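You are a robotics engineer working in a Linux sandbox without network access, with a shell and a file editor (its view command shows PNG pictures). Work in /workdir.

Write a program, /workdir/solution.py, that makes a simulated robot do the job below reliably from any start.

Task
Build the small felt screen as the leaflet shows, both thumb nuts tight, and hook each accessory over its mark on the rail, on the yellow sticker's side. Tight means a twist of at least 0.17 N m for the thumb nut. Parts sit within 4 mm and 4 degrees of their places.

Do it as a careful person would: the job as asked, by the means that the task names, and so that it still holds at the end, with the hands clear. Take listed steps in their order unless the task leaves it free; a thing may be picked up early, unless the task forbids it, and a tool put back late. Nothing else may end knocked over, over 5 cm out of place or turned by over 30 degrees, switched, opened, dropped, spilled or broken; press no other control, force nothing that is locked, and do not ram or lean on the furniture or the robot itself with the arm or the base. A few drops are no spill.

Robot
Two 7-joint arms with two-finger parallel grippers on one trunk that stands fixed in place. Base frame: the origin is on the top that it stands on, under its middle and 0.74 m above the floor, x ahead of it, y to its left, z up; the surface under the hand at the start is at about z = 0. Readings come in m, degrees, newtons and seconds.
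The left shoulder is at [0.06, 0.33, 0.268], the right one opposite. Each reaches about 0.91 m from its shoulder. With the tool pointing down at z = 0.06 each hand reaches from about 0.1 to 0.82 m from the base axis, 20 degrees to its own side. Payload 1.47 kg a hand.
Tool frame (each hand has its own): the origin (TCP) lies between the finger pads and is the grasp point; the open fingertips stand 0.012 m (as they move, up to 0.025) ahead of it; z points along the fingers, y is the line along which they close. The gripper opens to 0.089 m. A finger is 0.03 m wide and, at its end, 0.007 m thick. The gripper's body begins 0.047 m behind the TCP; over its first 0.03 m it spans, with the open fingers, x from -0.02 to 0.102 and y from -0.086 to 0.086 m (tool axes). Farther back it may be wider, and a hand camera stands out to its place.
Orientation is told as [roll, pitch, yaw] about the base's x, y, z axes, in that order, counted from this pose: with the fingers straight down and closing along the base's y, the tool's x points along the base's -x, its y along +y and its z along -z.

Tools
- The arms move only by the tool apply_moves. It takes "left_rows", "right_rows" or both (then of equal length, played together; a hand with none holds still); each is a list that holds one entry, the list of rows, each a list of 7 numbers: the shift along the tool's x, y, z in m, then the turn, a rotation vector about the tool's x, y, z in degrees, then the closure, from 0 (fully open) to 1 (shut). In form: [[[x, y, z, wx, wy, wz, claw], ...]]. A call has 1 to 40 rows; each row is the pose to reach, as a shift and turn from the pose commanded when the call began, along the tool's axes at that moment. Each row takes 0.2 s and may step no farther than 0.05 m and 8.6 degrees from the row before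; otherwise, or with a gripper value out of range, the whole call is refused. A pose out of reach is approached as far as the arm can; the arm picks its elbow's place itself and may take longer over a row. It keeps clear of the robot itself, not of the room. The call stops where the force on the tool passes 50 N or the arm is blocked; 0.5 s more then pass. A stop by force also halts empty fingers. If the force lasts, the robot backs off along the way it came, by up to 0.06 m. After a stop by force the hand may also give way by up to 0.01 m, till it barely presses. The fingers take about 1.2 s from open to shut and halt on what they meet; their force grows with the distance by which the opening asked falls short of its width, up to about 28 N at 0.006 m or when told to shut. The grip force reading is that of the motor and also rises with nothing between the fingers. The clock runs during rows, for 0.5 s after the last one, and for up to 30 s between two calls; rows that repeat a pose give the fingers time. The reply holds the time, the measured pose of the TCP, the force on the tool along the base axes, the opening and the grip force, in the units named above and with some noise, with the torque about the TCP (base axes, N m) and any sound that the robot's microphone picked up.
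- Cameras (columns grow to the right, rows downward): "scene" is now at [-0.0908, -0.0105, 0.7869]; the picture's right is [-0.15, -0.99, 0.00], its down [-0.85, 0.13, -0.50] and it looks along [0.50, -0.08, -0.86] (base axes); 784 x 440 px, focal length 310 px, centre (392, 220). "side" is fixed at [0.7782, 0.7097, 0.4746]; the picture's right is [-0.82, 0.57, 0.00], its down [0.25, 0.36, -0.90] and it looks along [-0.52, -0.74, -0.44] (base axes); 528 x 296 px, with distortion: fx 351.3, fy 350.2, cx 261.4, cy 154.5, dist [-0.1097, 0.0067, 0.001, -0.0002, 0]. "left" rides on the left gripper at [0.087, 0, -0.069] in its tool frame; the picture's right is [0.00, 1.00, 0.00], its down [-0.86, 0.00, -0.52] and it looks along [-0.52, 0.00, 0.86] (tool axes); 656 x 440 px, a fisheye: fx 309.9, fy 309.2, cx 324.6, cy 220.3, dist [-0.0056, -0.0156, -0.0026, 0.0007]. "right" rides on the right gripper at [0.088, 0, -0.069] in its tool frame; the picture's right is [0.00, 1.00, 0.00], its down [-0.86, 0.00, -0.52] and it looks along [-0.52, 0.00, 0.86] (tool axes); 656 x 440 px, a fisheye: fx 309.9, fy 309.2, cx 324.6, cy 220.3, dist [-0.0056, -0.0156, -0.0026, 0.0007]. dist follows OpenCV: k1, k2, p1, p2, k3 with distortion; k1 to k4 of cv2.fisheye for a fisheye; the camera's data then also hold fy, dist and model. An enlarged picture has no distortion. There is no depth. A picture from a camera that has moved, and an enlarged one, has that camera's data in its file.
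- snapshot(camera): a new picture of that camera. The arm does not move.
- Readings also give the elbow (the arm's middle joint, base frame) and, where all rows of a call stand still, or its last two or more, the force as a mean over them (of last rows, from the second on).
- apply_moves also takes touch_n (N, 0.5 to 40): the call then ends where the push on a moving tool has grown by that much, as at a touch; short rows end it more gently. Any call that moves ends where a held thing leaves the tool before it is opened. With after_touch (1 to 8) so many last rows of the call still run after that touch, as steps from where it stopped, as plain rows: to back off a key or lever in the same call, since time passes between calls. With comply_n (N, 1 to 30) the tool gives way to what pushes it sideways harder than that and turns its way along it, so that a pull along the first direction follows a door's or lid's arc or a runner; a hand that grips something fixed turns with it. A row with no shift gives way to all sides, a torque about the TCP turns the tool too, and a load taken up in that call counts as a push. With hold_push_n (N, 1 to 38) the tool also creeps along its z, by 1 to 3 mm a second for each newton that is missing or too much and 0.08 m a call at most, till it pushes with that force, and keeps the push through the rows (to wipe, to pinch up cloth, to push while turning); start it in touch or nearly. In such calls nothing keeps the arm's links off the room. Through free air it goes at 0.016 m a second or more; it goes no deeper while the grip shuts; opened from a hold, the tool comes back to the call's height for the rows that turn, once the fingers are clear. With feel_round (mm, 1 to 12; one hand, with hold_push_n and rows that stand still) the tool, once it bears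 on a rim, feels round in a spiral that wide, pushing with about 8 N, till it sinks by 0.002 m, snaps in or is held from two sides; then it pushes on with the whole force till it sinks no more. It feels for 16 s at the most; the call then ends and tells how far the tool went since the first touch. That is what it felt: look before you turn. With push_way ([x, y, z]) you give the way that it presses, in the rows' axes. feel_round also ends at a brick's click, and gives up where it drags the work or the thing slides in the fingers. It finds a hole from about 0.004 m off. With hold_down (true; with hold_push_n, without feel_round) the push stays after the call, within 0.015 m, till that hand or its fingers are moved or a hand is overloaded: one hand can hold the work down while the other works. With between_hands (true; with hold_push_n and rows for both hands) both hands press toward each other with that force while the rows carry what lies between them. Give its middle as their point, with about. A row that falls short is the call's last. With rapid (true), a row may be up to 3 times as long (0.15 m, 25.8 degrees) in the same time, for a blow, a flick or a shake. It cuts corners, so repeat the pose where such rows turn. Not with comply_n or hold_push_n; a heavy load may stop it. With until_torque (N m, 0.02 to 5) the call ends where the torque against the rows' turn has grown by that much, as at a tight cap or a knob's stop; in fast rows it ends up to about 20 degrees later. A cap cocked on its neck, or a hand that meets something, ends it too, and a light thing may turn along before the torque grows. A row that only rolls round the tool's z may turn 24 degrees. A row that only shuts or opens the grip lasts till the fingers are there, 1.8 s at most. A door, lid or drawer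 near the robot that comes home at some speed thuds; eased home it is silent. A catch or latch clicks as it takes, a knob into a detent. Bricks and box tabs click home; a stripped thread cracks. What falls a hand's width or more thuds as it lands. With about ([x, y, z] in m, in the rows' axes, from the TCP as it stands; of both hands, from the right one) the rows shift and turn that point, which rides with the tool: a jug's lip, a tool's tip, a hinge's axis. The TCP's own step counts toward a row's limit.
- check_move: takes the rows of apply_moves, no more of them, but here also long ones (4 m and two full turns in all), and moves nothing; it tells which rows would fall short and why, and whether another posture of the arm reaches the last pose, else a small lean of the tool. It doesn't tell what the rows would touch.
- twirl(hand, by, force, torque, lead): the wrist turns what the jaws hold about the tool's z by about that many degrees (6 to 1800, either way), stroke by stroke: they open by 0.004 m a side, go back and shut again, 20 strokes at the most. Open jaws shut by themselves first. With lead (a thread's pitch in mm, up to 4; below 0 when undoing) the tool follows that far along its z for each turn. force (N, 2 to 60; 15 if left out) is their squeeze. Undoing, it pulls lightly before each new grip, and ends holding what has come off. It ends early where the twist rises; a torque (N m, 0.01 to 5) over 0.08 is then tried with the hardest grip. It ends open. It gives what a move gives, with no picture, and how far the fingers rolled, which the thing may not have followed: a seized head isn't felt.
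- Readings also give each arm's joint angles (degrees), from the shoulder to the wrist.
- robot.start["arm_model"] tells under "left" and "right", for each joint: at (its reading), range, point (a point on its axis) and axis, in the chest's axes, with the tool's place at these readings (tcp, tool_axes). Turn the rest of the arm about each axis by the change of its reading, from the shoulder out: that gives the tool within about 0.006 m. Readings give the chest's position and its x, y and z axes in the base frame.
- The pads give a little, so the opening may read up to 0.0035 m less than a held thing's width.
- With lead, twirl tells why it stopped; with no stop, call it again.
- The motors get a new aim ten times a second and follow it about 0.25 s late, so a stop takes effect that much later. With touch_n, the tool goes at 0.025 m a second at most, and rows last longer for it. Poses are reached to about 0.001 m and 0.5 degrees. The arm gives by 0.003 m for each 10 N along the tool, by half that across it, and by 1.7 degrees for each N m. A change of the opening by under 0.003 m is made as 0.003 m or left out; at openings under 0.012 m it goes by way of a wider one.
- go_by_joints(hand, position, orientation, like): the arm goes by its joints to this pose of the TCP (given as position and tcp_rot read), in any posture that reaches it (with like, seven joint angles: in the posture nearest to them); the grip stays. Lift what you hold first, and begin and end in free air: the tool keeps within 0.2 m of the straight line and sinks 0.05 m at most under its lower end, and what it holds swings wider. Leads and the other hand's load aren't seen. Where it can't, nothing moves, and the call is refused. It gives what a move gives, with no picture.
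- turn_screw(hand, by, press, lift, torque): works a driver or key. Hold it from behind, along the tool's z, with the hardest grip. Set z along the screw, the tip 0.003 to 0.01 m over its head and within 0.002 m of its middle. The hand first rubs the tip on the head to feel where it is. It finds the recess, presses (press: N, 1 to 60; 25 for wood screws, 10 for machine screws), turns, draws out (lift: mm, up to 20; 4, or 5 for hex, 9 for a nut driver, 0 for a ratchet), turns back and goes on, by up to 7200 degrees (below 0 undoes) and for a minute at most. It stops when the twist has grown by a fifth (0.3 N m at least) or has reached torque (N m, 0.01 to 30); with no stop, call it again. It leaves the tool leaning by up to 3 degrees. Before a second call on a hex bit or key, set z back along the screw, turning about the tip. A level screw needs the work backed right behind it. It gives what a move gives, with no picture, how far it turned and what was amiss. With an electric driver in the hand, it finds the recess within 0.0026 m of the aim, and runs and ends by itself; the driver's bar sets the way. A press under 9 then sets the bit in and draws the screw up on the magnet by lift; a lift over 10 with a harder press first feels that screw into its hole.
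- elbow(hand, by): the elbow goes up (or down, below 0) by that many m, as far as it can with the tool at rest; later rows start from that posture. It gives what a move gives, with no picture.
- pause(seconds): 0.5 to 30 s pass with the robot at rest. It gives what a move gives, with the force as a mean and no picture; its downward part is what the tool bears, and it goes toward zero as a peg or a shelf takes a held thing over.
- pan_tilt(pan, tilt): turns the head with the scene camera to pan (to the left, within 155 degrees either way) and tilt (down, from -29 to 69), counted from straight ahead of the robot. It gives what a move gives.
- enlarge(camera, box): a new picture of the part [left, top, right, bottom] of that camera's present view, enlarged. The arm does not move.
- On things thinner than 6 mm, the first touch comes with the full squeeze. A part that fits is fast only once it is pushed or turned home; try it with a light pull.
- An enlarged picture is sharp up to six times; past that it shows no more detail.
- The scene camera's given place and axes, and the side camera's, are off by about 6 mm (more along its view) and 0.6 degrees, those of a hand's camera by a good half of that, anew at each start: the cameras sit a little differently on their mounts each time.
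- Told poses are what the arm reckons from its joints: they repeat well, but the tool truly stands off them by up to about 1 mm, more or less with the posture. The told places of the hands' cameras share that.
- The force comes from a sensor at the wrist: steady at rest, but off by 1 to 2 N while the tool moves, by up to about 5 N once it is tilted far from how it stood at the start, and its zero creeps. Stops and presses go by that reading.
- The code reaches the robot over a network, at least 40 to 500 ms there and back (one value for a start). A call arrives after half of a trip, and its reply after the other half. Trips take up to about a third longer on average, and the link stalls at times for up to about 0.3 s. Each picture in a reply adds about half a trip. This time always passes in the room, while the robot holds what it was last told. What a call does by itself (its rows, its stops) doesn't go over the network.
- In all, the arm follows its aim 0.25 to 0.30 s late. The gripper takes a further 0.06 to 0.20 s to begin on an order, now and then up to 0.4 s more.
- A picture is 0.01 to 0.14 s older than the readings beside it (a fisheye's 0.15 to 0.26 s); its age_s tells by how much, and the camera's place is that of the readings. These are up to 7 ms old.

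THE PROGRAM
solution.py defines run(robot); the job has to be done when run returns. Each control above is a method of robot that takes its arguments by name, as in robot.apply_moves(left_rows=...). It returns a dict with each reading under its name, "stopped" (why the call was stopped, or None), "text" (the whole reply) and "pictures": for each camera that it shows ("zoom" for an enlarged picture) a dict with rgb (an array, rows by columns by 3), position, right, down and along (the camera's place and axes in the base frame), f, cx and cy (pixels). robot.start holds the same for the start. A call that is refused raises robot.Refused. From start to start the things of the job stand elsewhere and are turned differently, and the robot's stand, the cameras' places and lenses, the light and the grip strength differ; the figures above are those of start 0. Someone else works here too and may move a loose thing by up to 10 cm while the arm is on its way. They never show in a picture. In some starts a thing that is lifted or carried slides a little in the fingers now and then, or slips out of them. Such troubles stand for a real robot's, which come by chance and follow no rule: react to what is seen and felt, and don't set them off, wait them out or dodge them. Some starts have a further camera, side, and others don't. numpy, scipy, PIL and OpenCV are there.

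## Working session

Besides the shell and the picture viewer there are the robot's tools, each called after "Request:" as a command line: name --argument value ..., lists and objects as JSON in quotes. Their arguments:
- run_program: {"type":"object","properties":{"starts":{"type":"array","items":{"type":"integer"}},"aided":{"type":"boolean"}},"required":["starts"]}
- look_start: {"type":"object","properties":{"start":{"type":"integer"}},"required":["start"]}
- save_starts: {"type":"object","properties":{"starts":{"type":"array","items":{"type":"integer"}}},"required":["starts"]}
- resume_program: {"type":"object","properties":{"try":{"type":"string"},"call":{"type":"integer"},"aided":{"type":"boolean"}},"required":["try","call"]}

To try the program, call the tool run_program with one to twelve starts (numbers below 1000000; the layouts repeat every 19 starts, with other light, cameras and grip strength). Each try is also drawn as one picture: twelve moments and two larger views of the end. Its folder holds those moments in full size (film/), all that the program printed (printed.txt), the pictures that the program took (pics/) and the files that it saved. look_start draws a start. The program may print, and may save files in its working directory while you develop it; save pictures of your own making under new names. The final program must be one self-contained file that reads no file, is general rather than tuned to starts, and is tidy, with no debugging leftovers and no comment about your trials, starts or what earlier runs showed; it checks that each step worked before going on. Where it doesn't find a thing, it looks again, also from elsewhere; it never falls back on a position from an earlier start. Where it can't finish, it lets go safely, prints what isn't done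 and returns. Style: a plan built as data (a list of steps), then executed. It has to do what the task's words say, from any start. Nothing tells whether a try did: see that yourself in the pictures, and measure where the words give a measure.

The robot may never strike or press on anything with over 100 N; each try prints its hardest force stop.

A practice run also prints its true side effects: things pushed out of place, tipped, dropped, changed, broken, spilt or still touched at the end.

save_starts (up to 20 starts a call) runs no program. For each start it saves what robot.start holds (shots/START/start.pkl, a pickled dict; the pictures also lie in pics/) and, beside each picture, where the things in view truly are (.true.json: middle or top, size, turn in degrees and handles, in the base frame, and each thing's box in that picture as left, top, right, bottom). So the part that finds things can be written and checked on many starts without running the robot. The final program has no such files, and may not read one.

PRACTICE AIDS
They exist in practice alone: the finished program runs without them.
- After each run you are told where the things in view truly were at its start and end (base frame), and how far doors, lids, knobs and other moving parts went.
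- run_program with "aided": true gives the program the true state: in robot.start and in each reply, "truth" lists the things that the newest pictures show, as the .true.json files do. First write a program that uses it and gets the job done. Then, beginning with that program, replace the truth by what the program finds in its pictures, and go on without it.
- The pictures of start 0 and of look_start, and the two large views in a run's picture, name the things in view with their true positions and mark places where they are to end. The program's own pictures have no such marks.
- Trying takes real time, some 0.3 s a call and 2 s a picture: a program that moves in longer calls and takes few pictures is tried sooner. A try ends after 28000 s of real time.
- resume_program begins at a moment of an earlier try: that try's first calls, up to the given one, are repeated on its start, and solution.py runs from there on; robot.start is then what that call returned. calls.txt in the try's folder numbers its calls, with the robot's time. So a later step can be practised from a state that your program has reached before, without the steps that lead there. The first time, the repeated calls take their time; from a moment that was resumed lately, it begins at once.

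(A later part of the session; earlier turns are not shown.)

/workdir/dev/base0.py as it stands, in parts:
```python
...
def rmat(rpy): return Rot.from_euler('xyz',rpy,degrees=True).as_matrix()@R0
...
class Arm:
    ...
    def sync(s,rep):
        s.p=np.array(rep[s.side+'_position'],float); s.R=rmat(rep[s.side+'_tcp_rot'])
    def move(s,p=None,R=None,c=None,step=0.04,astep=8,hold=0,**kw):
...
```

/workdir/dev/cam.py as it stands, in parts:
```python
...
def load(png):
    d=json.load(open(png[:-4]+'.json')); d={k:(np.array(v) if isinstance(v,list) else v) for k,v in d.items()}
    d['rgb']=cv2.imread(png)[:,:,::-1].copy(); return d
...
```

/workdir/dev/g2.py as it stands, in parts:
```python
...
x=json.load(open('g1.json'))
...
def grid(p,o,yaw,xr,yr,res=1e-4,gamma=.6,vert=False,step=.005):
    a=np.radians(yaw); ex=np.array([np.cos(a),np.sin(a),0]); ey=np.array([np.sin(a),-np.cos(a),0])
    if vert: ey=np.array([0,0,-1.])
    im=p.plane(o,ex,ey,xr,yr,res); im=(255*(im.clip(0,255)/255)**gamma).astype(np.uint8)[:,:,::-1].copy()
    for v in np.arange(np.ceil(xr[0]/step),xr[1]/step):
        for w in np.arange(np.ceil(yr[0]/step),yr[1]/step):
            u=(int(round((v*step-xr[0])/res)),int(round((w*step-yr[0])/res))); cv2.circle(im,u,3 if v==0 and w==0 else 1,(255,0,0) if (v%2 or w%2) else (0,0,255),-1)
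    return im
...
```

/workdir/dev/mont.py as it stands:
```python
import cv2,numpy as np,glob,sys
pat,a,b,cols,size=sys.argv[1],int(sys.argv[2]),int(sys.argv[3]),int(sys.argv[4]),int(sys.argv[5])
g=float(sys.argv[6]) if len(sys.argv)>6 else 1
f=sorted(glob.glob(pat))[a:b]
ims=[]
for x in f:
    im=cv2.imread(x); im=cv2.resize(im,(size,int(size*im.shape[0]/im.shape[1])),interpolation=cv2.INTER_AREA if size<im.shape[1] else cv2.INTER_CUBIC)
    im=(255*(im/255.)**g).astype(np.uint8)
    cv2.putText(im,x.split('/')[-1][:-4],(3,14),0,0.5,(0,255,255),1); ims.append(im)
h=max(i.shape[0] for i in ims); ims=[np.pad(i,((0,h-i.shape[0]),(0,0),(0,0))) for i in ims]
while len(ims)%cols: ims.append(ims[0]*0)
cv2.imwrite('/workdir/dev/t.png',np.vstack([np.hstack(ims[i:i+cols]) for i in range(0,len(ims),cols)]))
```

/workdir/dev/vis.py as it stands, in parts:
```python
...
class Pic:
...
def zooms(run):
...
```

View /workdir/dev/t.png

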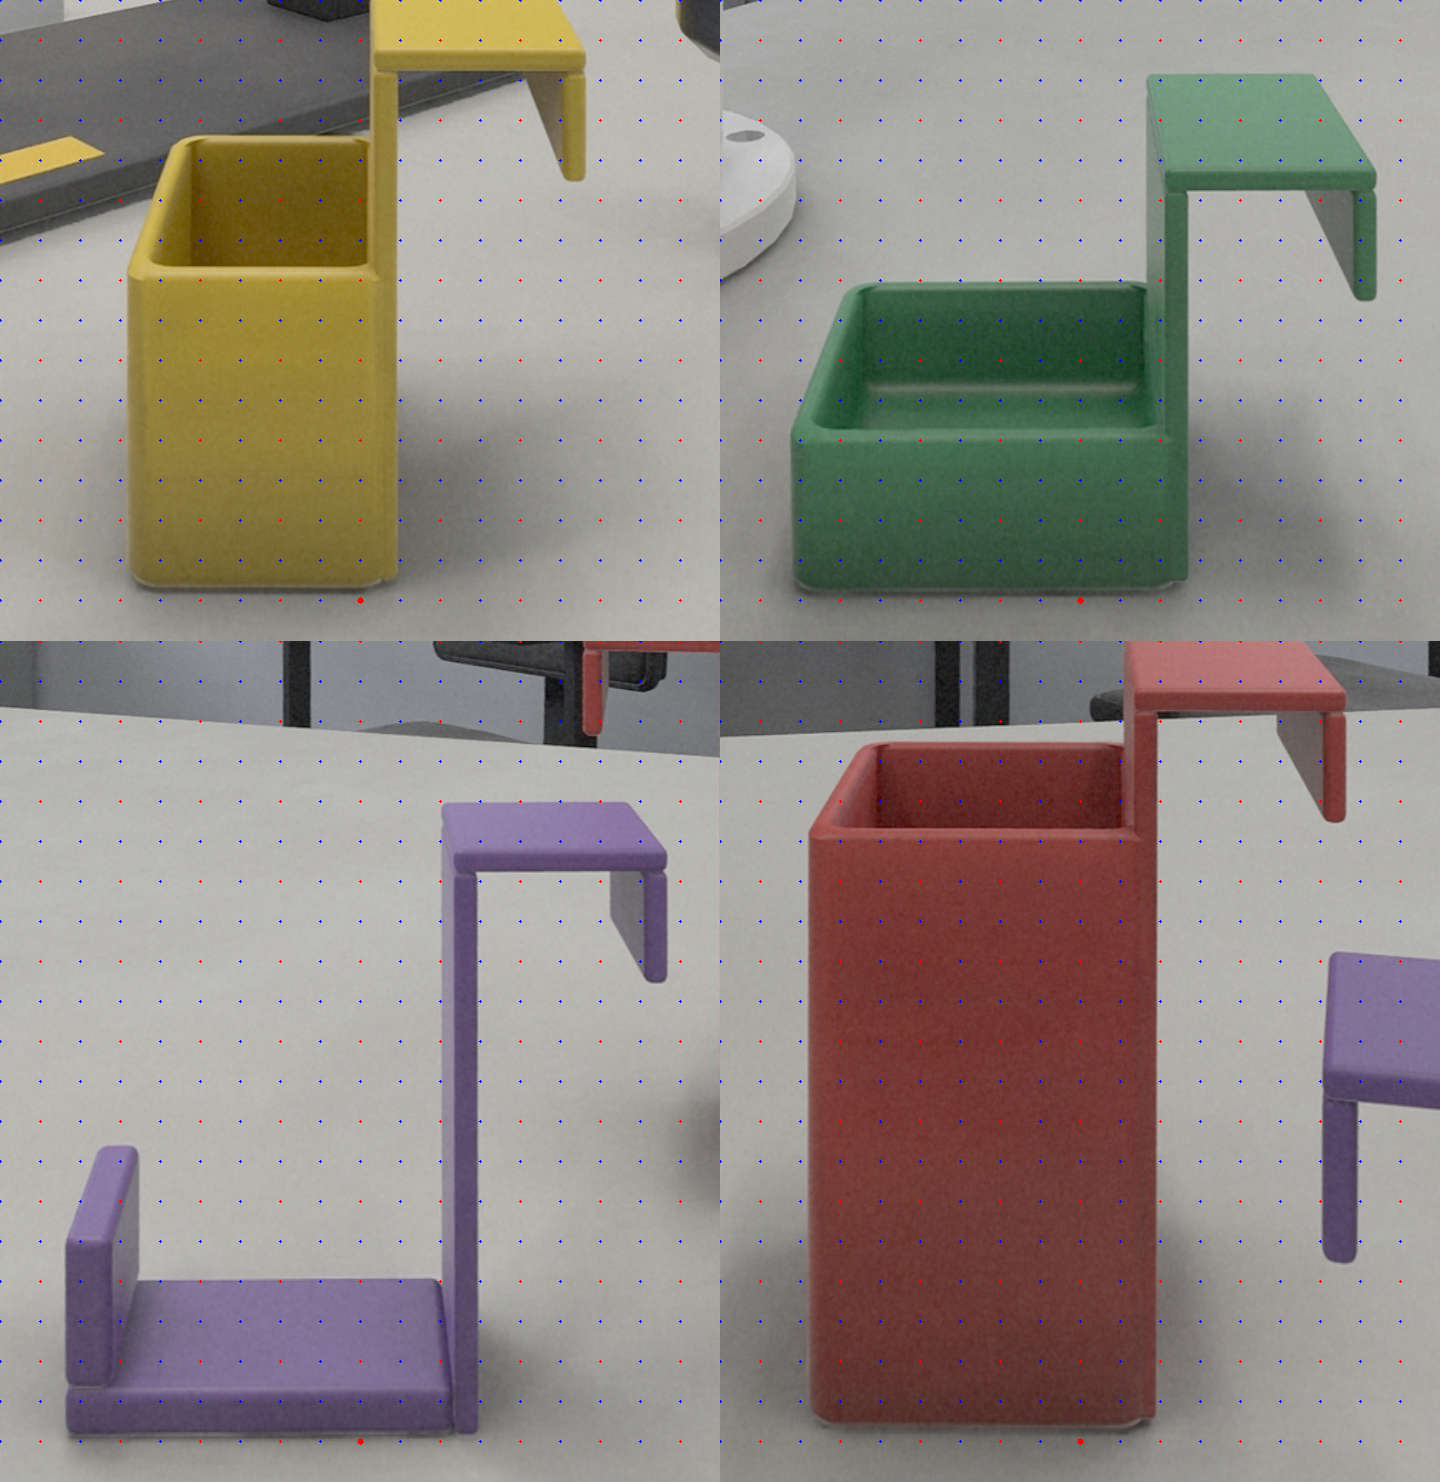

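```bash
cd /workdir
cat dev/base0.py > solution.py; cat >> solution.py <<'E'
def run(robot):
    L=Arm(robot,'left'); R=Arm(robot,'right')
    def gj(a,p,rpy,like=None):
        kw={'like':like} if like else {}
        try:
            rep=robot.go_by_joints(hand=a.side,position=p,orientation=rpy,**kw); a.sync(rep); print(rep['t'],rep['stopped'],rep[a.side+'_position'],rep[a.side+'_tcp_rot'],rep[a.side+'_joint angles'])
        except robot.Refused as e: print('REF',e)
    gj(L,[0.3,0.15,0.25],[0,0,90],[35,-20,0,140,0,60,-55])
    gj(R,[0.3,-0.2,0.34],[0,0,-90],[35,-20,0,140,0,60,-55])
    # look horizontally at the left gripper
    R.move([0.3,-0.16,0.26],Rot.from_euler('z',90,degrees=True).as_matrix()@rmat([0,-50,0]) if 0 else rmat([0,0,-90]))
    Rv=Rot.from_euler('z',-90,degrees=True).as_matrix()@rmat([0,85,0])
    R.move([0.3,-0.16,0.24],Rv,hold=2); print(R.last['right_position'],R.last['right_tcp_rot'],R.last['right_joint angles'])
    for c in(0,0.5,0.75,1):
        rep=L.move(c=c,hold=8); print(c,rep['left_width'],rep['left_grasp_force'])
        robot.enlarge(camera='right',box=[150,0,500,300])
        robot.snapshot(camera='left')
    L.move(R=rmat([0,0,180]),c=0.6,hold=8)
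    robot.enlarge(camera='right',box=[150,0,500,300])
    R.move([0.3,-0.3,0.34],rmat([0,0,-90]))
    L.move([0.33,0.26,0.25],rmat([0,0,90]))
    for c in(0,0.2,0.4,0.5,0.6,0.7,0.8,0.9,1):
        L.move([0.33,0.27,0.034],c=c,hold=7)
        rep=L.move([0.33,0.27,0.005],touch_n=3,step=0.001); print(c,rep['left_width'],rep['left_position'],rep['left_force'])
    print(rep['text'][:600])
    L.move([0.33,0.27,0.2])
    print(robot.check_move(left_rows=[[[-0.0,0.9,0,0,0,0,0]]]))
E
```

```text
(no output)
```

Request:
run_program --starts '[0]'

```text
start 0: the program ran to its end; ended at 88 s after 40 calls; force stops 0; side effects: none; picture: runs/006_start0/film.png
truly, at the start (base frame, m): screen foot middle [0.315, -0.002, 0.016], turned -94.0 degrees; grooved post middle [0.405, -0.431, 0.101], turned -70.0 degrees; grooved post middle [0.47, -0.407, 0.101], turned -70.0 degrees; grey felt panel middle [0.376, -0.324, 0.045], turned 0.0 degrees; blue felt panel middle [0.376, -0.276, 0.045], turned 0.0 degrees; top rail middle [0.411, -0.08, 0.007], turned -89.0 degrees; pen cup middle [0.554, 0.354, 0.047], turned 100.0 degrees; card pocket middle [0.16, 0.014, 0.034], turned 38.0 degrees; clip dish middle [0.216, 0.302, 0.027], turned -62.0 degrees; headset hook middle [0.507, 0.272, 0.037], turned -69.0 degrees; thumb nut middle [0.167, 0.129, 0.011], turned 93.0 degrees; thumb nut middle [0.331, 0.391, 0.011], turned 13.0 degrees; leaflet middle [0.592, -0.033, 0.133], turned -88.0 degrees; panel holder middle [0.376, -0.3, 0.014], turned -90.0 degrees; post holder middle [0.437, -0.419, 0.014], turned -70.0 degrees
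truly, at the end (base frame, m): screen foot middle [0.315, -0.002, 0.016], turned -94.0 degrees; grooved post middle [0.405, -0.431, 0.101], turned -70.0 degrees; grooved post middle [0.47, -0.407, 0.101], turned -70.0 degrees; grey felt panel middle [0.376, -0.324, 0.045], turned 0.0 degrees; blue felt panel middle [0.376, -0.276, 0.045], turned 0.0 degrees; top rail middle [0.411, -0.08, 0.007], turned -89.0 degrees; pen cup middle [0.554, 0.354, 0.047], turned 100.0 degrees; card pocket middle [0.16, 0.014, 0.034], turned 38.0 degrees; clip dish middle [0.216, 0.302, 0.027], turned -62.0 degrees; headset hook middle [0.507, 0.272, 0.037], turned -69.0 degrees; thumb nut middle [0.167, 0.129, 0.011], turned 93.0 degrees; thumb nut middle [0.331, 0.391, 0.011], turned 13.0 degrees; panel holder middle [0.376, -0.3, 0.014], turned -90.0 degrees; post holder middle [0.437, -0.419, 0.014], turned -70.0 degrees; leaflet middle [0.592, -0.033, 0.133], turned -88.0 degrees
row 14 (left hand): the force on the tool changed by as much as was asked; the commanded pose now lies on the row's line, as far along as the tool got
0.4 0.0536 [0.3297, 0.2693, 0.0221] [-0.1, -0.4, 0.3]
STOP stopped in row 12 (left hand): the force on the tool changed by as much as was asked; the commanded pose now lies on the row's line, as far along as the tool got
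0.5 0.0448 [0.3303, 0.2704, 0.0235] [-0.2, -0.5, 0.3]
STOP stopped in row 12 (left hand): the force on the tool changed by as much as was asked; the commanded pose now lies on the row's line, as far along as the tool got
0.6 0.0356 [0.3298, 0.2704, 0.0247] [-0.4, -0.1, 0.6]
STOP stopped in row 10 (left hand): the force on the tool changed by as much as was asked; the commanded pose now lies on the row's line, as far along as the tool got
0.7 0.0264 [0.3294, 0.2698, 0.0252] [-0.1, -0.2, 0.2]
STOP stopped in row 11 (left hand): the force on the tool changed by as much as was asked; the commanded pose now lies on the row's line, as far along as the tool got
0.8 0.0176 [0.3302, 0.2696, 0.0252] [-0.3, -0.1, 0.8]
STOP stopped in row 11 (left hand): the force on the tool changed by as much as was asked; the commanded pose now lies on the row's line, as far along as the tool got
0.9 0.0092 [0.3304, 0.2704, 0.0251] [0.0, 0.1, 0.6]
STOP stopped in row 12 (left hand): the force on the tool changed by as much as was asked; the commanded pose now lies on the row's line, as far along as the tool got
1 0.0 [0.3299, 0.2701, 0.0244] [-0.3, 0.0, 0.6]
t: 86.0
left_position: [0.3299, 0.2701, 0.0244]
left_tcp_rot: [0.1, 0.0, 89.9]
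left_force: [-0.3, 0.0, 0.6]
left_torque: [-0.01, -0.02, 0.0]
left_width: 0.0
left_grasp_force: 21.0
left_joint angles: [32.5, -8.9, -22.7, 167.9, -9.6, 20.7, -71.0]
left_elbow: [0.073, 0.346, 0.5649]
right_position: [0.3009, -0.2992, 0.3408]
right_tcp_rot: [0.1, 0.0, -90.0]
right_force: [0.0, -0.1, 0.0]
right_torque: [0.03, -0.01, 0.0]
right_width: 0.0888
right_grasp_force: 0.1
right_joint angles: [20.4, -47.0, -7.9, 135.9, -5.8, 90.7, -75.1]
right_elbow: [-0.105, -0.3989, 0.5061]
left joints allow a turn about the
{'stopped': None, 'text': "left hand would fall short: row 1 (row 1: the arm would meet the robot's body; short by 0.729 m and 0.0 degrees; another posture of the arm reaches the last pose)", 'left hand would fall short': "row 1 (row 1: the arm would meet the robot's body; short by 0.729 m and 0.0 degrees; another posture of the arm reaches the last pose)", 'pictures': {}}
```

```bash
cd /workdir; head -24 runs/006_start0/printed.txt; python3 dev/mont.py 'runs/006_start0/pics/*[mt].png' 2 11 3 500 0.6
```

```text
2.5 None [0.2998, 0.1495, 0.2497] [-0.2, -0.1, 90.2] [38.2, -35.0, -1.0, 144.6, -0.7, 70.3, -52.1]
4.9 None [0.2994, -0.2001, 0.3401] [0.2, 0.2, -90.1] [26.6, -40.6, 1.1, 133.2, 0.8, 87.0, -62.4]
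[0.3, -0.1601, 0.2393] [-1.1, 84.7, -91.0] [48.8, -53.6, -69.5, 169.0, 43.7, 56.4, -125.0]
0 0.0888 0.1
0.5 0.0448 0.2
0.75 0.022 0.0
1 0.0 22.3
STOP stopped in row 24 (left hand): the force on the tool changed by as much as was asked; the commanded pose now lies on the row's line, as far along as the tool got
0 0.0888 [0.3299, 0.2704, 0.0122] [0.2, -0.2, 1.1]
STOP stopped in row 18 (left hand): the force on the tool changed by as much as was asked; the commanded pose now lies on the row's line, as far along as the tool got
0.2 0.0708 [0.3302, 0.2698, 0.0186] [0.0, -0.2, 0.8]
STOP stopped in row 14 (left hand): the force on the tool changed by as much as was asked; the commanded pose now lies on the row's line, as far along as the tool got
0.4 0.0536 [0.3297, 0.2693, 0.0221] [-0.1, -0.4, 0.3]
STOP stopped in row 12 (left hand): the force on the tool changed by as much as was asked; the commanded pose now lies on the row's line, as far along as the tool got
0.5 0.0448 [0.3303, 0.2704, 0.0235] [-0.2, -0.5, 0.3]
STOP stopped in row 12 (left hand): the force on the tool changed by as much as was asked; the commanded pose now lies on the row's line, as far along as the tool got
0.6 0.0356 [0.3298, 0.2704, 0.0247] [-0.4, -0.1, 0.6]
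STOP stopped in row 10 (left hand): the force on the tool changed by as much as was asked; the commanded pose now lies on the row's line, as far along as the tool got
0.7 0.0264 [0.3294, 0.2698, 0.0252] [-0.1, -0.2, 0.2]
STOP stopped in row 11 (left hand): the force on the tool changed by as much as was asked; the commanded pose now lies on the row's line, as far along as the tool got
0.8 0.0176 [0.3302, 0.2696, 0.0252] [-0.3, -0.1, 0.8]
STOP stopped in row 11 (left hand): the force on the tool changed by as much as was asked; the commanded pose now lies on the row's line, as far along as the tool got
0.9 0.0092 [0.3304, 0.2704, 0.0251] [0.0, 0.1, 0.6]
STOP stopped in row 12 (left hand): the force on the tool changed by as much as was asked; the commanded pose now lies on the row's line, as far along as the tool got
```

View /workdir/dev/t.png

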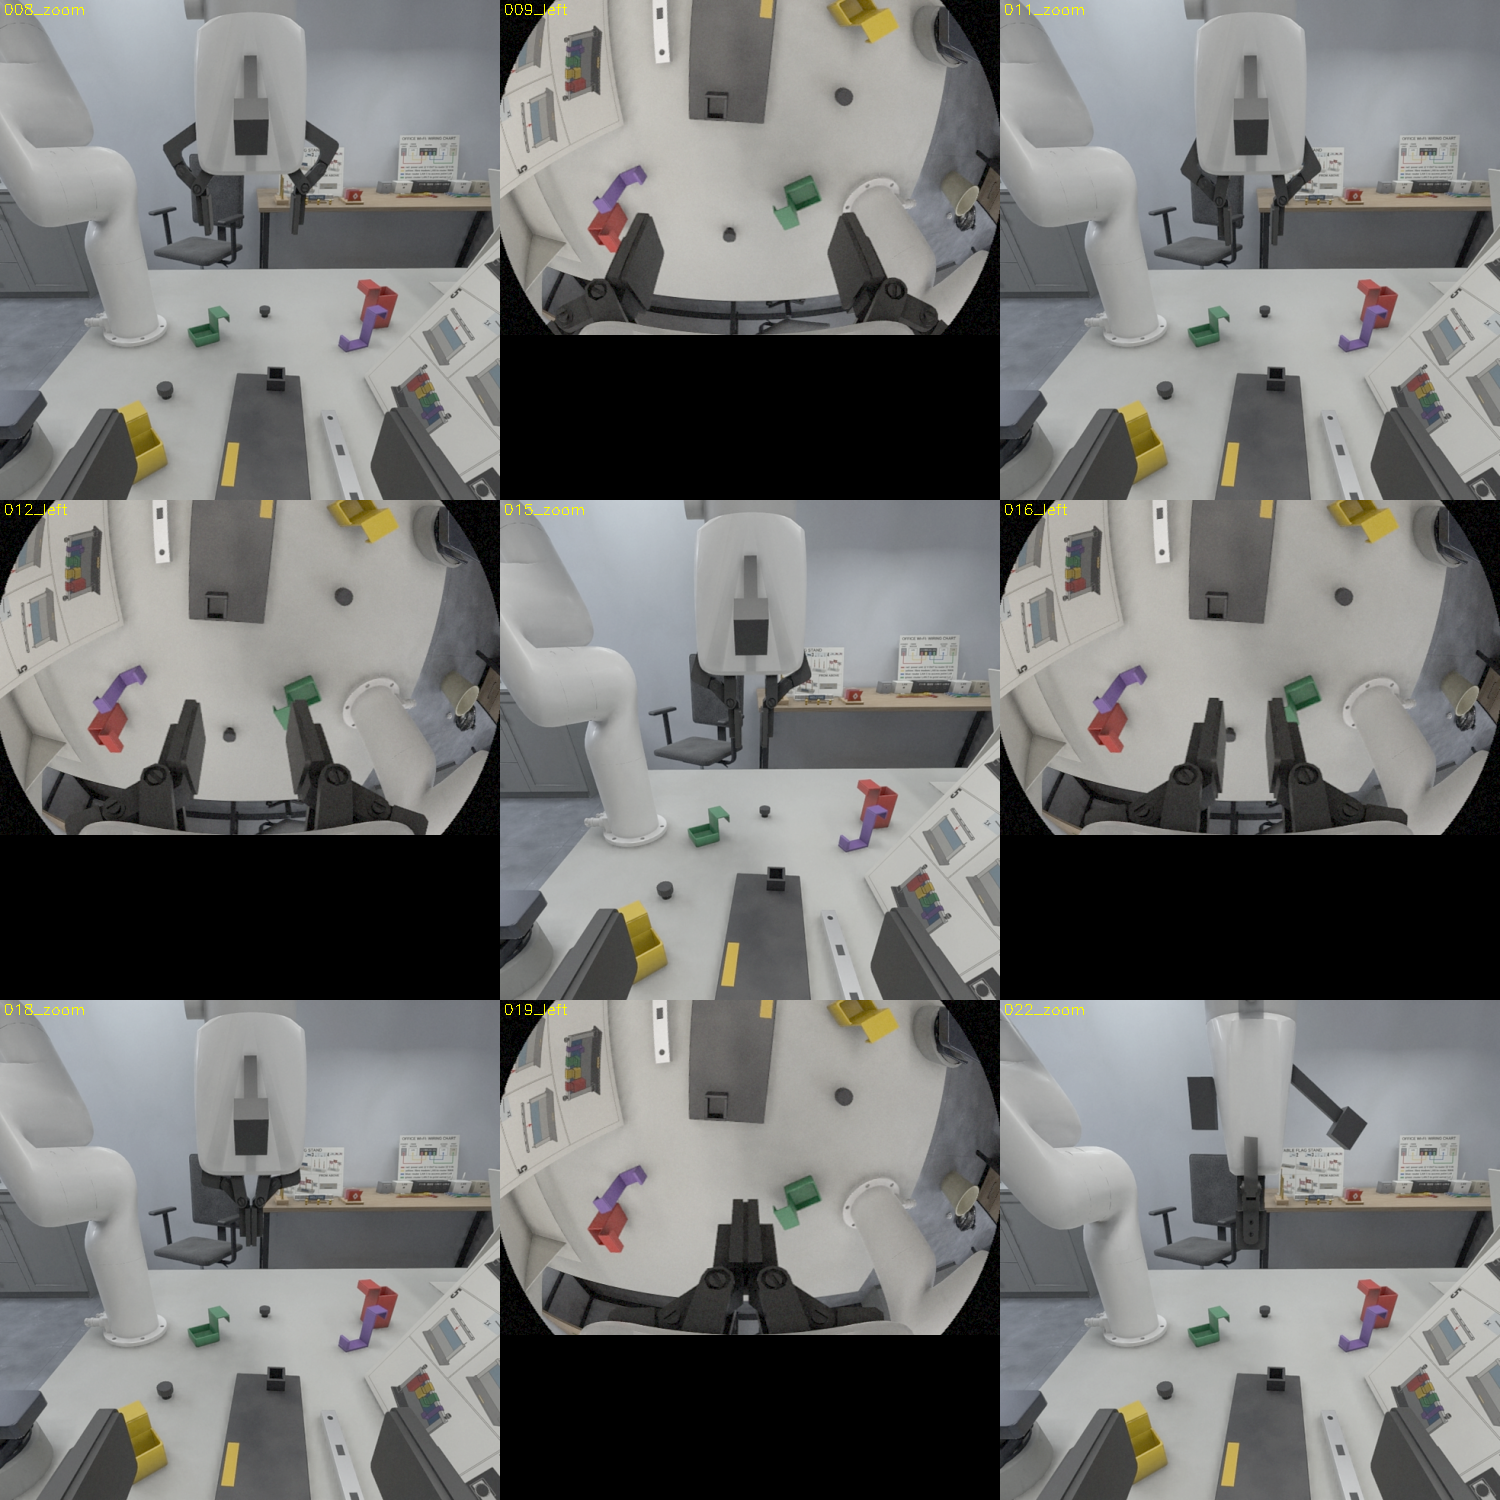

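```bash
cd /workdir/dev; cat > g4.py <<'E'
from g2 import *
def P(n,cam):
    p=Pic(load(glob.glob(f'/workdir/runs/006_start0/pics/{n}_*.png')[0])); p.m=np.array([x.get(cam+str(i),0) for i in range(6)]); return p
o=[.2998,.1495,.2497]
ims=[grid(P(n,'right'),o,180,(-.11,.09) if n=='022' else(-.1,.1),(-.18,.035),res=4e-4,vert=True,step=.01) for n in('008','015','022')]
cv2.imwrite('t.png',np.hstack(ims))
E
python3 g4.py
```

```text
(no output)
```

View /workdir/dev/t.png

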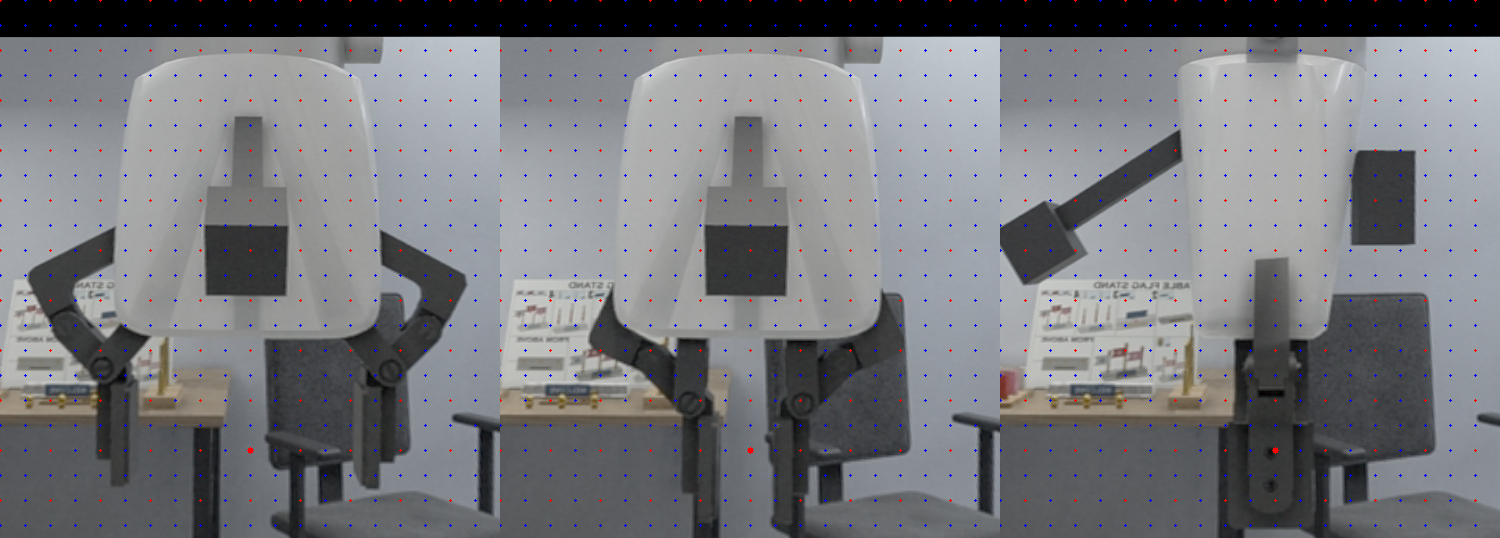

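```bash
cd /workdir
cat dev/base0.py > solution.py; cat >> solution.py <<'E'
def run(robot):
    L=Arm(robot,'left'); R=Arm(robot,'right')
    rep=robot.go_by_joints(hand='right',position=[.33,-.15,.2],orientation=[0,0,-90],like=[35,-20,0,140,0,60,-55])
    R.p=np.array([.33,-.15,.2]); R.R=rmat([0,0,-90])
    def st(tag,rep): print(tag,rep['t'],np.round((rep['right_position']-R.p)*1e3,1),rep['right_tcp_rot'],rep['right_force'])
    st('gj',rep)
    for k in range(2): st('pause',robot.pause(seconds=1))
    for k in range(2): st('hold',R.move(hold=1))
    for k in range(8): st('x+.2',R.move(R.p+[.0002,0,0],hold=1))
    for k in range(8): st('x-.2',R.move(R.p+[-.0002,0,0],hold=1))
    for k in range(8): st('z-2',R.move(R.p+[0,0,-.002],hold=1))
    for k in range(5): st('z+2',R.move(R.p+[0,0,.002],hold=1))
    for k in range(3):
        c=robot.snapshot(camera='right')['pictures']['right']; print(c['position'],c['along'],c['right'])
E
```

```text
(no output)
```

Request:
run_program --starts '[0]'

```text
start 0: the program ran to its end; ended at 40 s after 37 calls; force stops 0; side effects: none; picture: runs/007_start0/film.png
truly, at the start (base frame, m): screen foot middle [0.315, -0.002, 0.016], turned -94.0 degrees; grooved post middle [0.405, -0.431, 0.101], turned -70.0 degrees; grooved post middle [0.47, -0.407, 0.101], turned -70.0 degrees; grey felt panel middle [0.376, -0.324, 0.045], turned 0.0 degrees; blue felt panel middle [0.376, -0.276, 0.045], turned 0.0 degrees; top rail middle [0.411, -0.08, 0.007], turned -89.0 degrees; pen cup middle [0.554, 0.354, 0.047], turned 100.0 degrees; card pocket middle [0.16, 0.014, 0.034], turned 38.0 degrees; clip dish middle [0.216, 0.302, 0.027], turned -62.0 degrees; headset hook middle [0.507, 0.272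, 0.037], turned -69.0 degrees; thumb nut middle [0.167, 0.129, 0.011], turned 93.0 degrees; thumb nut middle [0.331, 0.391, 0.011], turned 13.0 degrees; leaflet middle [0.592, -0.033, 0.133], turned -88.0 degrees; panel holder middle [0.376, -0.3, 0.014], turned -90.0 degrees; post holder middle [0.437, -0.419, 0.014], turned -70.0 degrees
truly, at the end (base frame, m): screen foot middle [0.315, -0.002, 0.016], turned -94.0 degrees; grooved post middle [0.405, -0.431, 0.101], turned -70.0 degrees; grooved post middle [0.47, -0.407, 0.101], turned -70.0 degrees; grey felt panel middle [0.376, -0.324, 0.045], turned 0.0 degrees; blue felt panel middle [0.376, -0.276, 0.045], turned 0.0 degrees; top rail middle [0.411, -0.08, 0.007], turned -89.0 degrees; pen cup middle [0.554, 0.354, 0.047], turned 100.0 degrees; card pocket middle [0.16, 0.014, 0.034], turned 38.0 degrees; clip dish middle [0.216, 0.302, 0.027], turned -62.0 degrees; headset hook middle [0.507, 0.272, 0.037], turned -69.0 degrees; thumb nut middle [0.167, 0.129, 0.011], turned 93.0 degrees; thumb nut middle [0.331, 0.391, 0.011], turned 13.0 degrees; panel holder middle [0.376, -0.3, 0.014], turned -90.0 degrees; leaflet middle [0.592, -0.033, 0.133], turned -88.0 degrees; post holder middle [0.437, -0.419, 0.014], turned -70.0 degrees
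gj 2.5 [ 0.  -0.3 -0.3] [0.1, 0.0, -90.1] [-0.1, -0.1, 0.0]
pause 4.1 [ 0.1 -0.3 -0.2] [0.1, 0.0, -90.0] [0.0, 0.0, -0.1]
pause 5.8 [ 0.1 -0.3 -0.2] [0.1, 0.0, -90.0] [0.1, -0.1, 0.0]
hold 6.8 [ 0.1 -0.3 -0.2] [0.1, 0.0, -90.0] [0.1, 0.1, 0.0]
hold 7.9 [ 0.1 -0.3 -0.2] [0.1, 0.0, -90.0] [0.0, -0.1, 0.0]
x+.2 9.0 [-0.1 -0.3 -0.2] [0.1, 0.0, -90.0] [0.0, -0.1, -0.1]
x+.2 10.0 [-0.3 -0.3 -0.1] [0.1, 0.0, -90.0] [0.0, 0.0, 0.1]
x+.2 11.1 [-0.5 -0.3 -0.1] [0.1, 0.0, -90.0] [0.0, 0.0, 0.0]
x+.2 12.2 [ 0.2 -0.4 -0.2] [0.1, 0.0, -90.0] [0.1, -0.1, 0.0]
x+.2 13.3 [ 0.  -0.4 -0.2] [0.1, 0.0, -90.0] [0.1, -0.1, 0.1]
x+.2 14.3 [-0.2 -0.4 -0.2] [0.1, 0.0, -90.0] [0.2, 0.0, 0.0]
x+.2 15.4 [-0.4 -0.4 -0.2] [0.1, 0.0, -90.0] [0.1, -0.2, 0.2]
x+.2 16.5 [ 0.3  0.5 -0.1] [0.1, 0.0, -90.0] [-0.2, -0.1, 0.0]
x-.2 17.5 [ 0.5  0.5 -0.2] [0.1, 0.0, -90.0] [0.2, -0.1, -0.1]
x-.2 18.6 [-0.3  0.6 -0.3] [0.1, 0.0, -90.0] [0.2, -0.1, -0.1]
x-.2 19.7 [ 0.   0.5 -0.3] [0.1, 0.0, -90.0] [0.0, -0.1, 0.1]
x-.2 20.7 [ 0.2  0.5 -0.3] [0.1, 0.0, -90.0] [0.0, -0.1, 0.0]
x-.2 21.8 [ 0.4  0.5 -0.3] [0.1, 0.0, -90.0] [0.0, -0.1, 0.0]
x-.2 22.8 [ 0.1  0.2 -0.4] [0.1, 0.0, -90.0] [0.2, -0.1, -0.1]
x-.2 23.9 [ 0.3  0.2 -0.3] [0.1, 0.0, -90.0] [0.0, -0.2, -0.1]
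x-.2 25.0 [ 0.5  0.2 -0.3] [0.1, 0.0, -90.0] [0.1, 0.0, -0.2]
z-2 26.1 [0.5 0.4 0.6] [0.1, 0.0, -90.0] [0.1, 0.0, 0.0]
z-2 27.1 [0.5 0.5 0.6] [0.1, 0.0, -90.0] [0.1, -0.1, 0.1]
z-2 28.2 [0.3 0.3 0.1] [0.1, 0.0, -90.0] [0.0, 0.1, 0.3]
z-2 29.3 [0.1 0.3 0.1] [0.1, 0.0, -90.0] [0.0, -0.1, 0.0]
z-2 30.4 [ 0.2  0.3 -0.1] [0.1, 0.0, -90.0] [0.1, -0.2, 0.1]
z-2 31.5 [ 0.3  0.4 -0.3] [0.1, 0.0, -90.0] [0.1, -0.1, 0.0]
z-2 32.5 [ 0.   0.4 -0.1] [0.1, 0.0, -90.0] [0.1, -0.2, 0.1]
z-2 33.6 [ 0.   0.2 -0.3] [0.1, 0.0, -90.0] [-0.1, -0.3, 0.1]
z+2 34.7 [0.2 0.3 0.1] [0.1, 0.0, -90.0] [0.0, -0.1, 0.2]
z+2 35.8 [ 0.1  0.2 -0.1] [0.1, 0.0, -90.0] [0.3, -0.2, 0.1]
z+2 36.9 [0.  0.2 0.1] [0.1, 0.0, -90.0] [0.0, 0.0, 0.0]
z+2 37.9 [ 0.   0.3 -0.1] [0.1, 0.0, -90.0] [0.0, 0.0, -0.2]
z+2 39.0 [ 0.1  0.3 -0.1] [0.1, 0.0, -90.0] [0.1, 0.0, 0.0]
[ 0.3312 -0.0624  0.2627] [ 0.0015 -0.5165 -0.8563] [1.0e+00 4.0e-04 1.6e-03]
[ 0.3312 -0.0624  0.2626] [ 0.0014 -0.5165 -0.8563] [1.0e+00 4.0e-04 1.5e-03]
[ 0.3312 -0.0624  0.2626] [ 0.0014 -0.5166 -0.8563] [1.0e+00 4.0e-04 1.5e-03]
```

```bash
cd /workdir; head -14 runs/007_start0/printed.txt
```

```text
gj 2.5 [ 0.  -0.3 -0.3] [0.1, 0.0, -90.1] [-0.1, -0.1, 0.0]
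pause 4.1 [ 0.1 -0.3 -0.2] [0.1, 0.0, -90.0] [0.0, 0.0, -0.1]
pause 5.8 [ 0.1 -0.3 -0.2] [0.1, 0.0, -90.0] [0.1, -0.1, 0.0]
hold 6.8 [ 0.1 -0.3 -0.2] [0.1, 0.0, -90.0] [0.1, 0.1, 0.0]
hold 7.9 [ 0.1 -0.3 -0.2] [0.1, 0.0, -90.0] [0.0, -0.1, 0.0]
x+.2 9.0 [-0.1 -0.3 -0.2] [0.1, 0.0, -90.0] [0.0, -0.1, -0.1]
x+.2 10.0 [-0.3 -0.3 -0.1] [0.1, 0.0, -90.0] [0.0, 0.0, 0.1]
x+.2 11.1 [-0.5 -0.3 -0.1] [0.1, 0.0, -90.0] [0.0, 0.0, 0.0]
x+.2 12.2 [ 0.2 -0.4 -0.2] [0.1, 0.0, -90.0] [0.1, -0.1, 0.0]
x+.2 13.3 [ 0.  -0.4 -0.2] [0.1, 0.0, -90.0] [0.1, -0.1, 0.1]
x+.2 14.3 [-0.2 -0.4 -0.2] [0.1, 0.0, -90.0] [0.2, 0.0, 0.0]
x+.2 15.4 [-0.4 -0.4 -0.2] [0.1, 0.0, -90.0] [0.1, -0.2, 0.2]
x+.2 16.5 [ 0.3  0.5 -0.1] [0.1, 0.0, -90.0] [-0.2, -0.1, 0.0]
x-.2 17.5 [ 0.5  0.5 -0.2] [0.1, 0.0, -90.0] [0.2, -0.1, -0.1]
```

```bash
cd /workdir
cd dev; cat > g5.py <<'E'
from vis import *
import re,ast,pickle
R0=np.diag([-1.,1,-1])
rows=[]
for l in open('/workdir/runs/005_start0/printed.txt'):
    g=re.findall(r'\[[^\]]*\]',l)
    rows.append((l.split()[0],np.array(ast.literal_eval(g[1])),np.array(ast.literal_eval(g[2]))))
for p in zooms('005_start0')[:27:2]:
    best=min(((np.linalg.norm((p.p-r[1])@(Rot.from_euler('xyz',r[2],degrees=True).as_matrix()@R0)-[.088,0,-.069]),i) for i,r in enumerate(rows) if r[0]==p.cam))
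    r=rows[best[1]]; R=Rot.from_euler('xyz',r[2],degrees=True).as_matrix()@R0
    print(p.cam,np.round((p.p-r[1])@R*1e3,1),np.round(p.R[:,2]@R,4),np.round(p.R[:,0]@R,4))
for s in range(6):
    st=pickle.load(open(f'/workdir/shots/{s}/start.pkl','rb'))
    print([(np.round((st['pictures'][h]['position']-st[h+'_position'])@R0*1e3,1),st['pictures'][h]['along'],st['pictures'][h]['f']) for h in('left','right')])
E
python3 g5.py; python3 -c "
import cv2,numpy as np
ims=[cv2.resize(cv2.imread(f'/workdir/shots/{s}/pics/000_scene.png'),None,fx=.66,fy=.66,interpolation=cv2.INTER_AREA) for s in range(8,19)]
ims.append(ims[0]*0)
cv2.imwrite('t.png',np.vstack([np.hstack(ims[i:i+3]) for i in range(0,12,3)]))"
```

```text
right [ 86.1  -0.2 -68.8] [-0.5174  0.0011  0.8558] [-4.0e-04  1.0e+00 -1.6e-03]
right [ 88.9   0.2 -69.1] [-5.169e-01 -2.000e-04  8.560e-01] [3.e-04 1.e+00 4.e-04]
right [ 87.3  -1.2 -69.2] [-5.173e-01 -6.000e-04  8.558e-01] [-1.e-04  1.e+00  6.e-04]
right [ 87.5   1.1 -68.7] [-5.173e-01 -2.000e-04  8.558e-01] [-5.e-04  1.e+00 -0.e+00]
right [ 86.1  -0.1 -69.2] [-5.173e-01  4.000e-04  8.558e-01] [ 6.e-04  1.e+00 -1.e-04]
right [ 88.8   0.1 -68.6] [-5.175e-01  5.000e-04  8.557e-01] [1.2e-03 1.0e+00 1.0e-04]
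right [ 88.3  -1.3 -68.9] [-5.176e-01 -8.000e-04  8.556e-01] [0.0014 1.     0.0018]
right [ 87.    1.3 -68.7] [-5.157e-01  1.000e-04  8.568e-01] [-8.e-04  1.e+00 -5.e-04]
left [ 86.9  -0.4 -69.5] [-0.5177 -0.0012  0.8555] [-1.5e-03  1.0e+00  5.0e-04]
left [ 86.8   0.4 -69.3] [-5.167e-01  7.000e-04  8.562e-01] [-0.0014  1.     -0.0016]
left [ 87.3  -0.  -69. ] [-5.168e-01 -1.000e-04  8.561e-01] [1.3e-03 1.0e+00 9.0e-04]
left [ 86.2  -0.5 -69.2] [-0.5168  0.0015  0.8561] [ 0.0013  1.     -0.001 ]
left [ 86.8  -0.6 -69.5] [-5.163e-01  2.000e-04  8.564e-01] [7.e-04 1.e+00 2.e-04]
left [ 86.6  -0.5 -69.6] [-5.164e-01  3.000e-04  8.564e-01] [ 2.e-04  1.e+00 -3.e-04]
[(array([ 85.8,  -0.1, -69.5]), array([ 0.5171,  0.001 , -0.8559]), 309.9), (array([ 86.3,  -0.3, -68.7]), array([ 0.5175, -0.    , -0.8557]), 309.9)]
[(array([ 86.6,  -0.3, -69.5]), array([ 5.171e-01,  3.000e-04, -8.559e-01]), 309.9), (array([ 86.4,  -0.9, -69.4]), array([ 5.164e-01,  6.000e-04, -8.563e-01]), 309.9)]
[(array([ 86.6,  -0.2, -69.5]), array([ 0.5147, -0.0009, -0.8573]), 309.9), (array([ 86.4,  -0.8, -69. ]), array([ 5.157e-01, -1.000e-04, -8.567e-01]), 309.9)]
[(array([ 86.1,   0.3, -68.8]), array([ 5.17e-01,  1.00e-04, -8.56e-01]), 309.9), (array([ 86.5,   0.8, -69.4]), array([ 5.169e-01, -1.000e-04, -8.561e-01]), 309.9)]
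[(array([ 87.3,   0.3, -69.1]), array([ 0.5192, -0.0009, -0.8547]), 309.9), (array([ 87.4,   0.5, -68.8]), array([ 5.177e-01, -1.000e-04, -8.555e-01]), 309.9)]
[(array([ 87.3,   0.1, -69.2]), array([ 0.5167,  0.002 , -0.8562]), 309.9), (array([ 87.5,   0.5, -69.2]), array([ 5.164e-01,  2.000e-04, -8.564e-01]), 309.9)]
```

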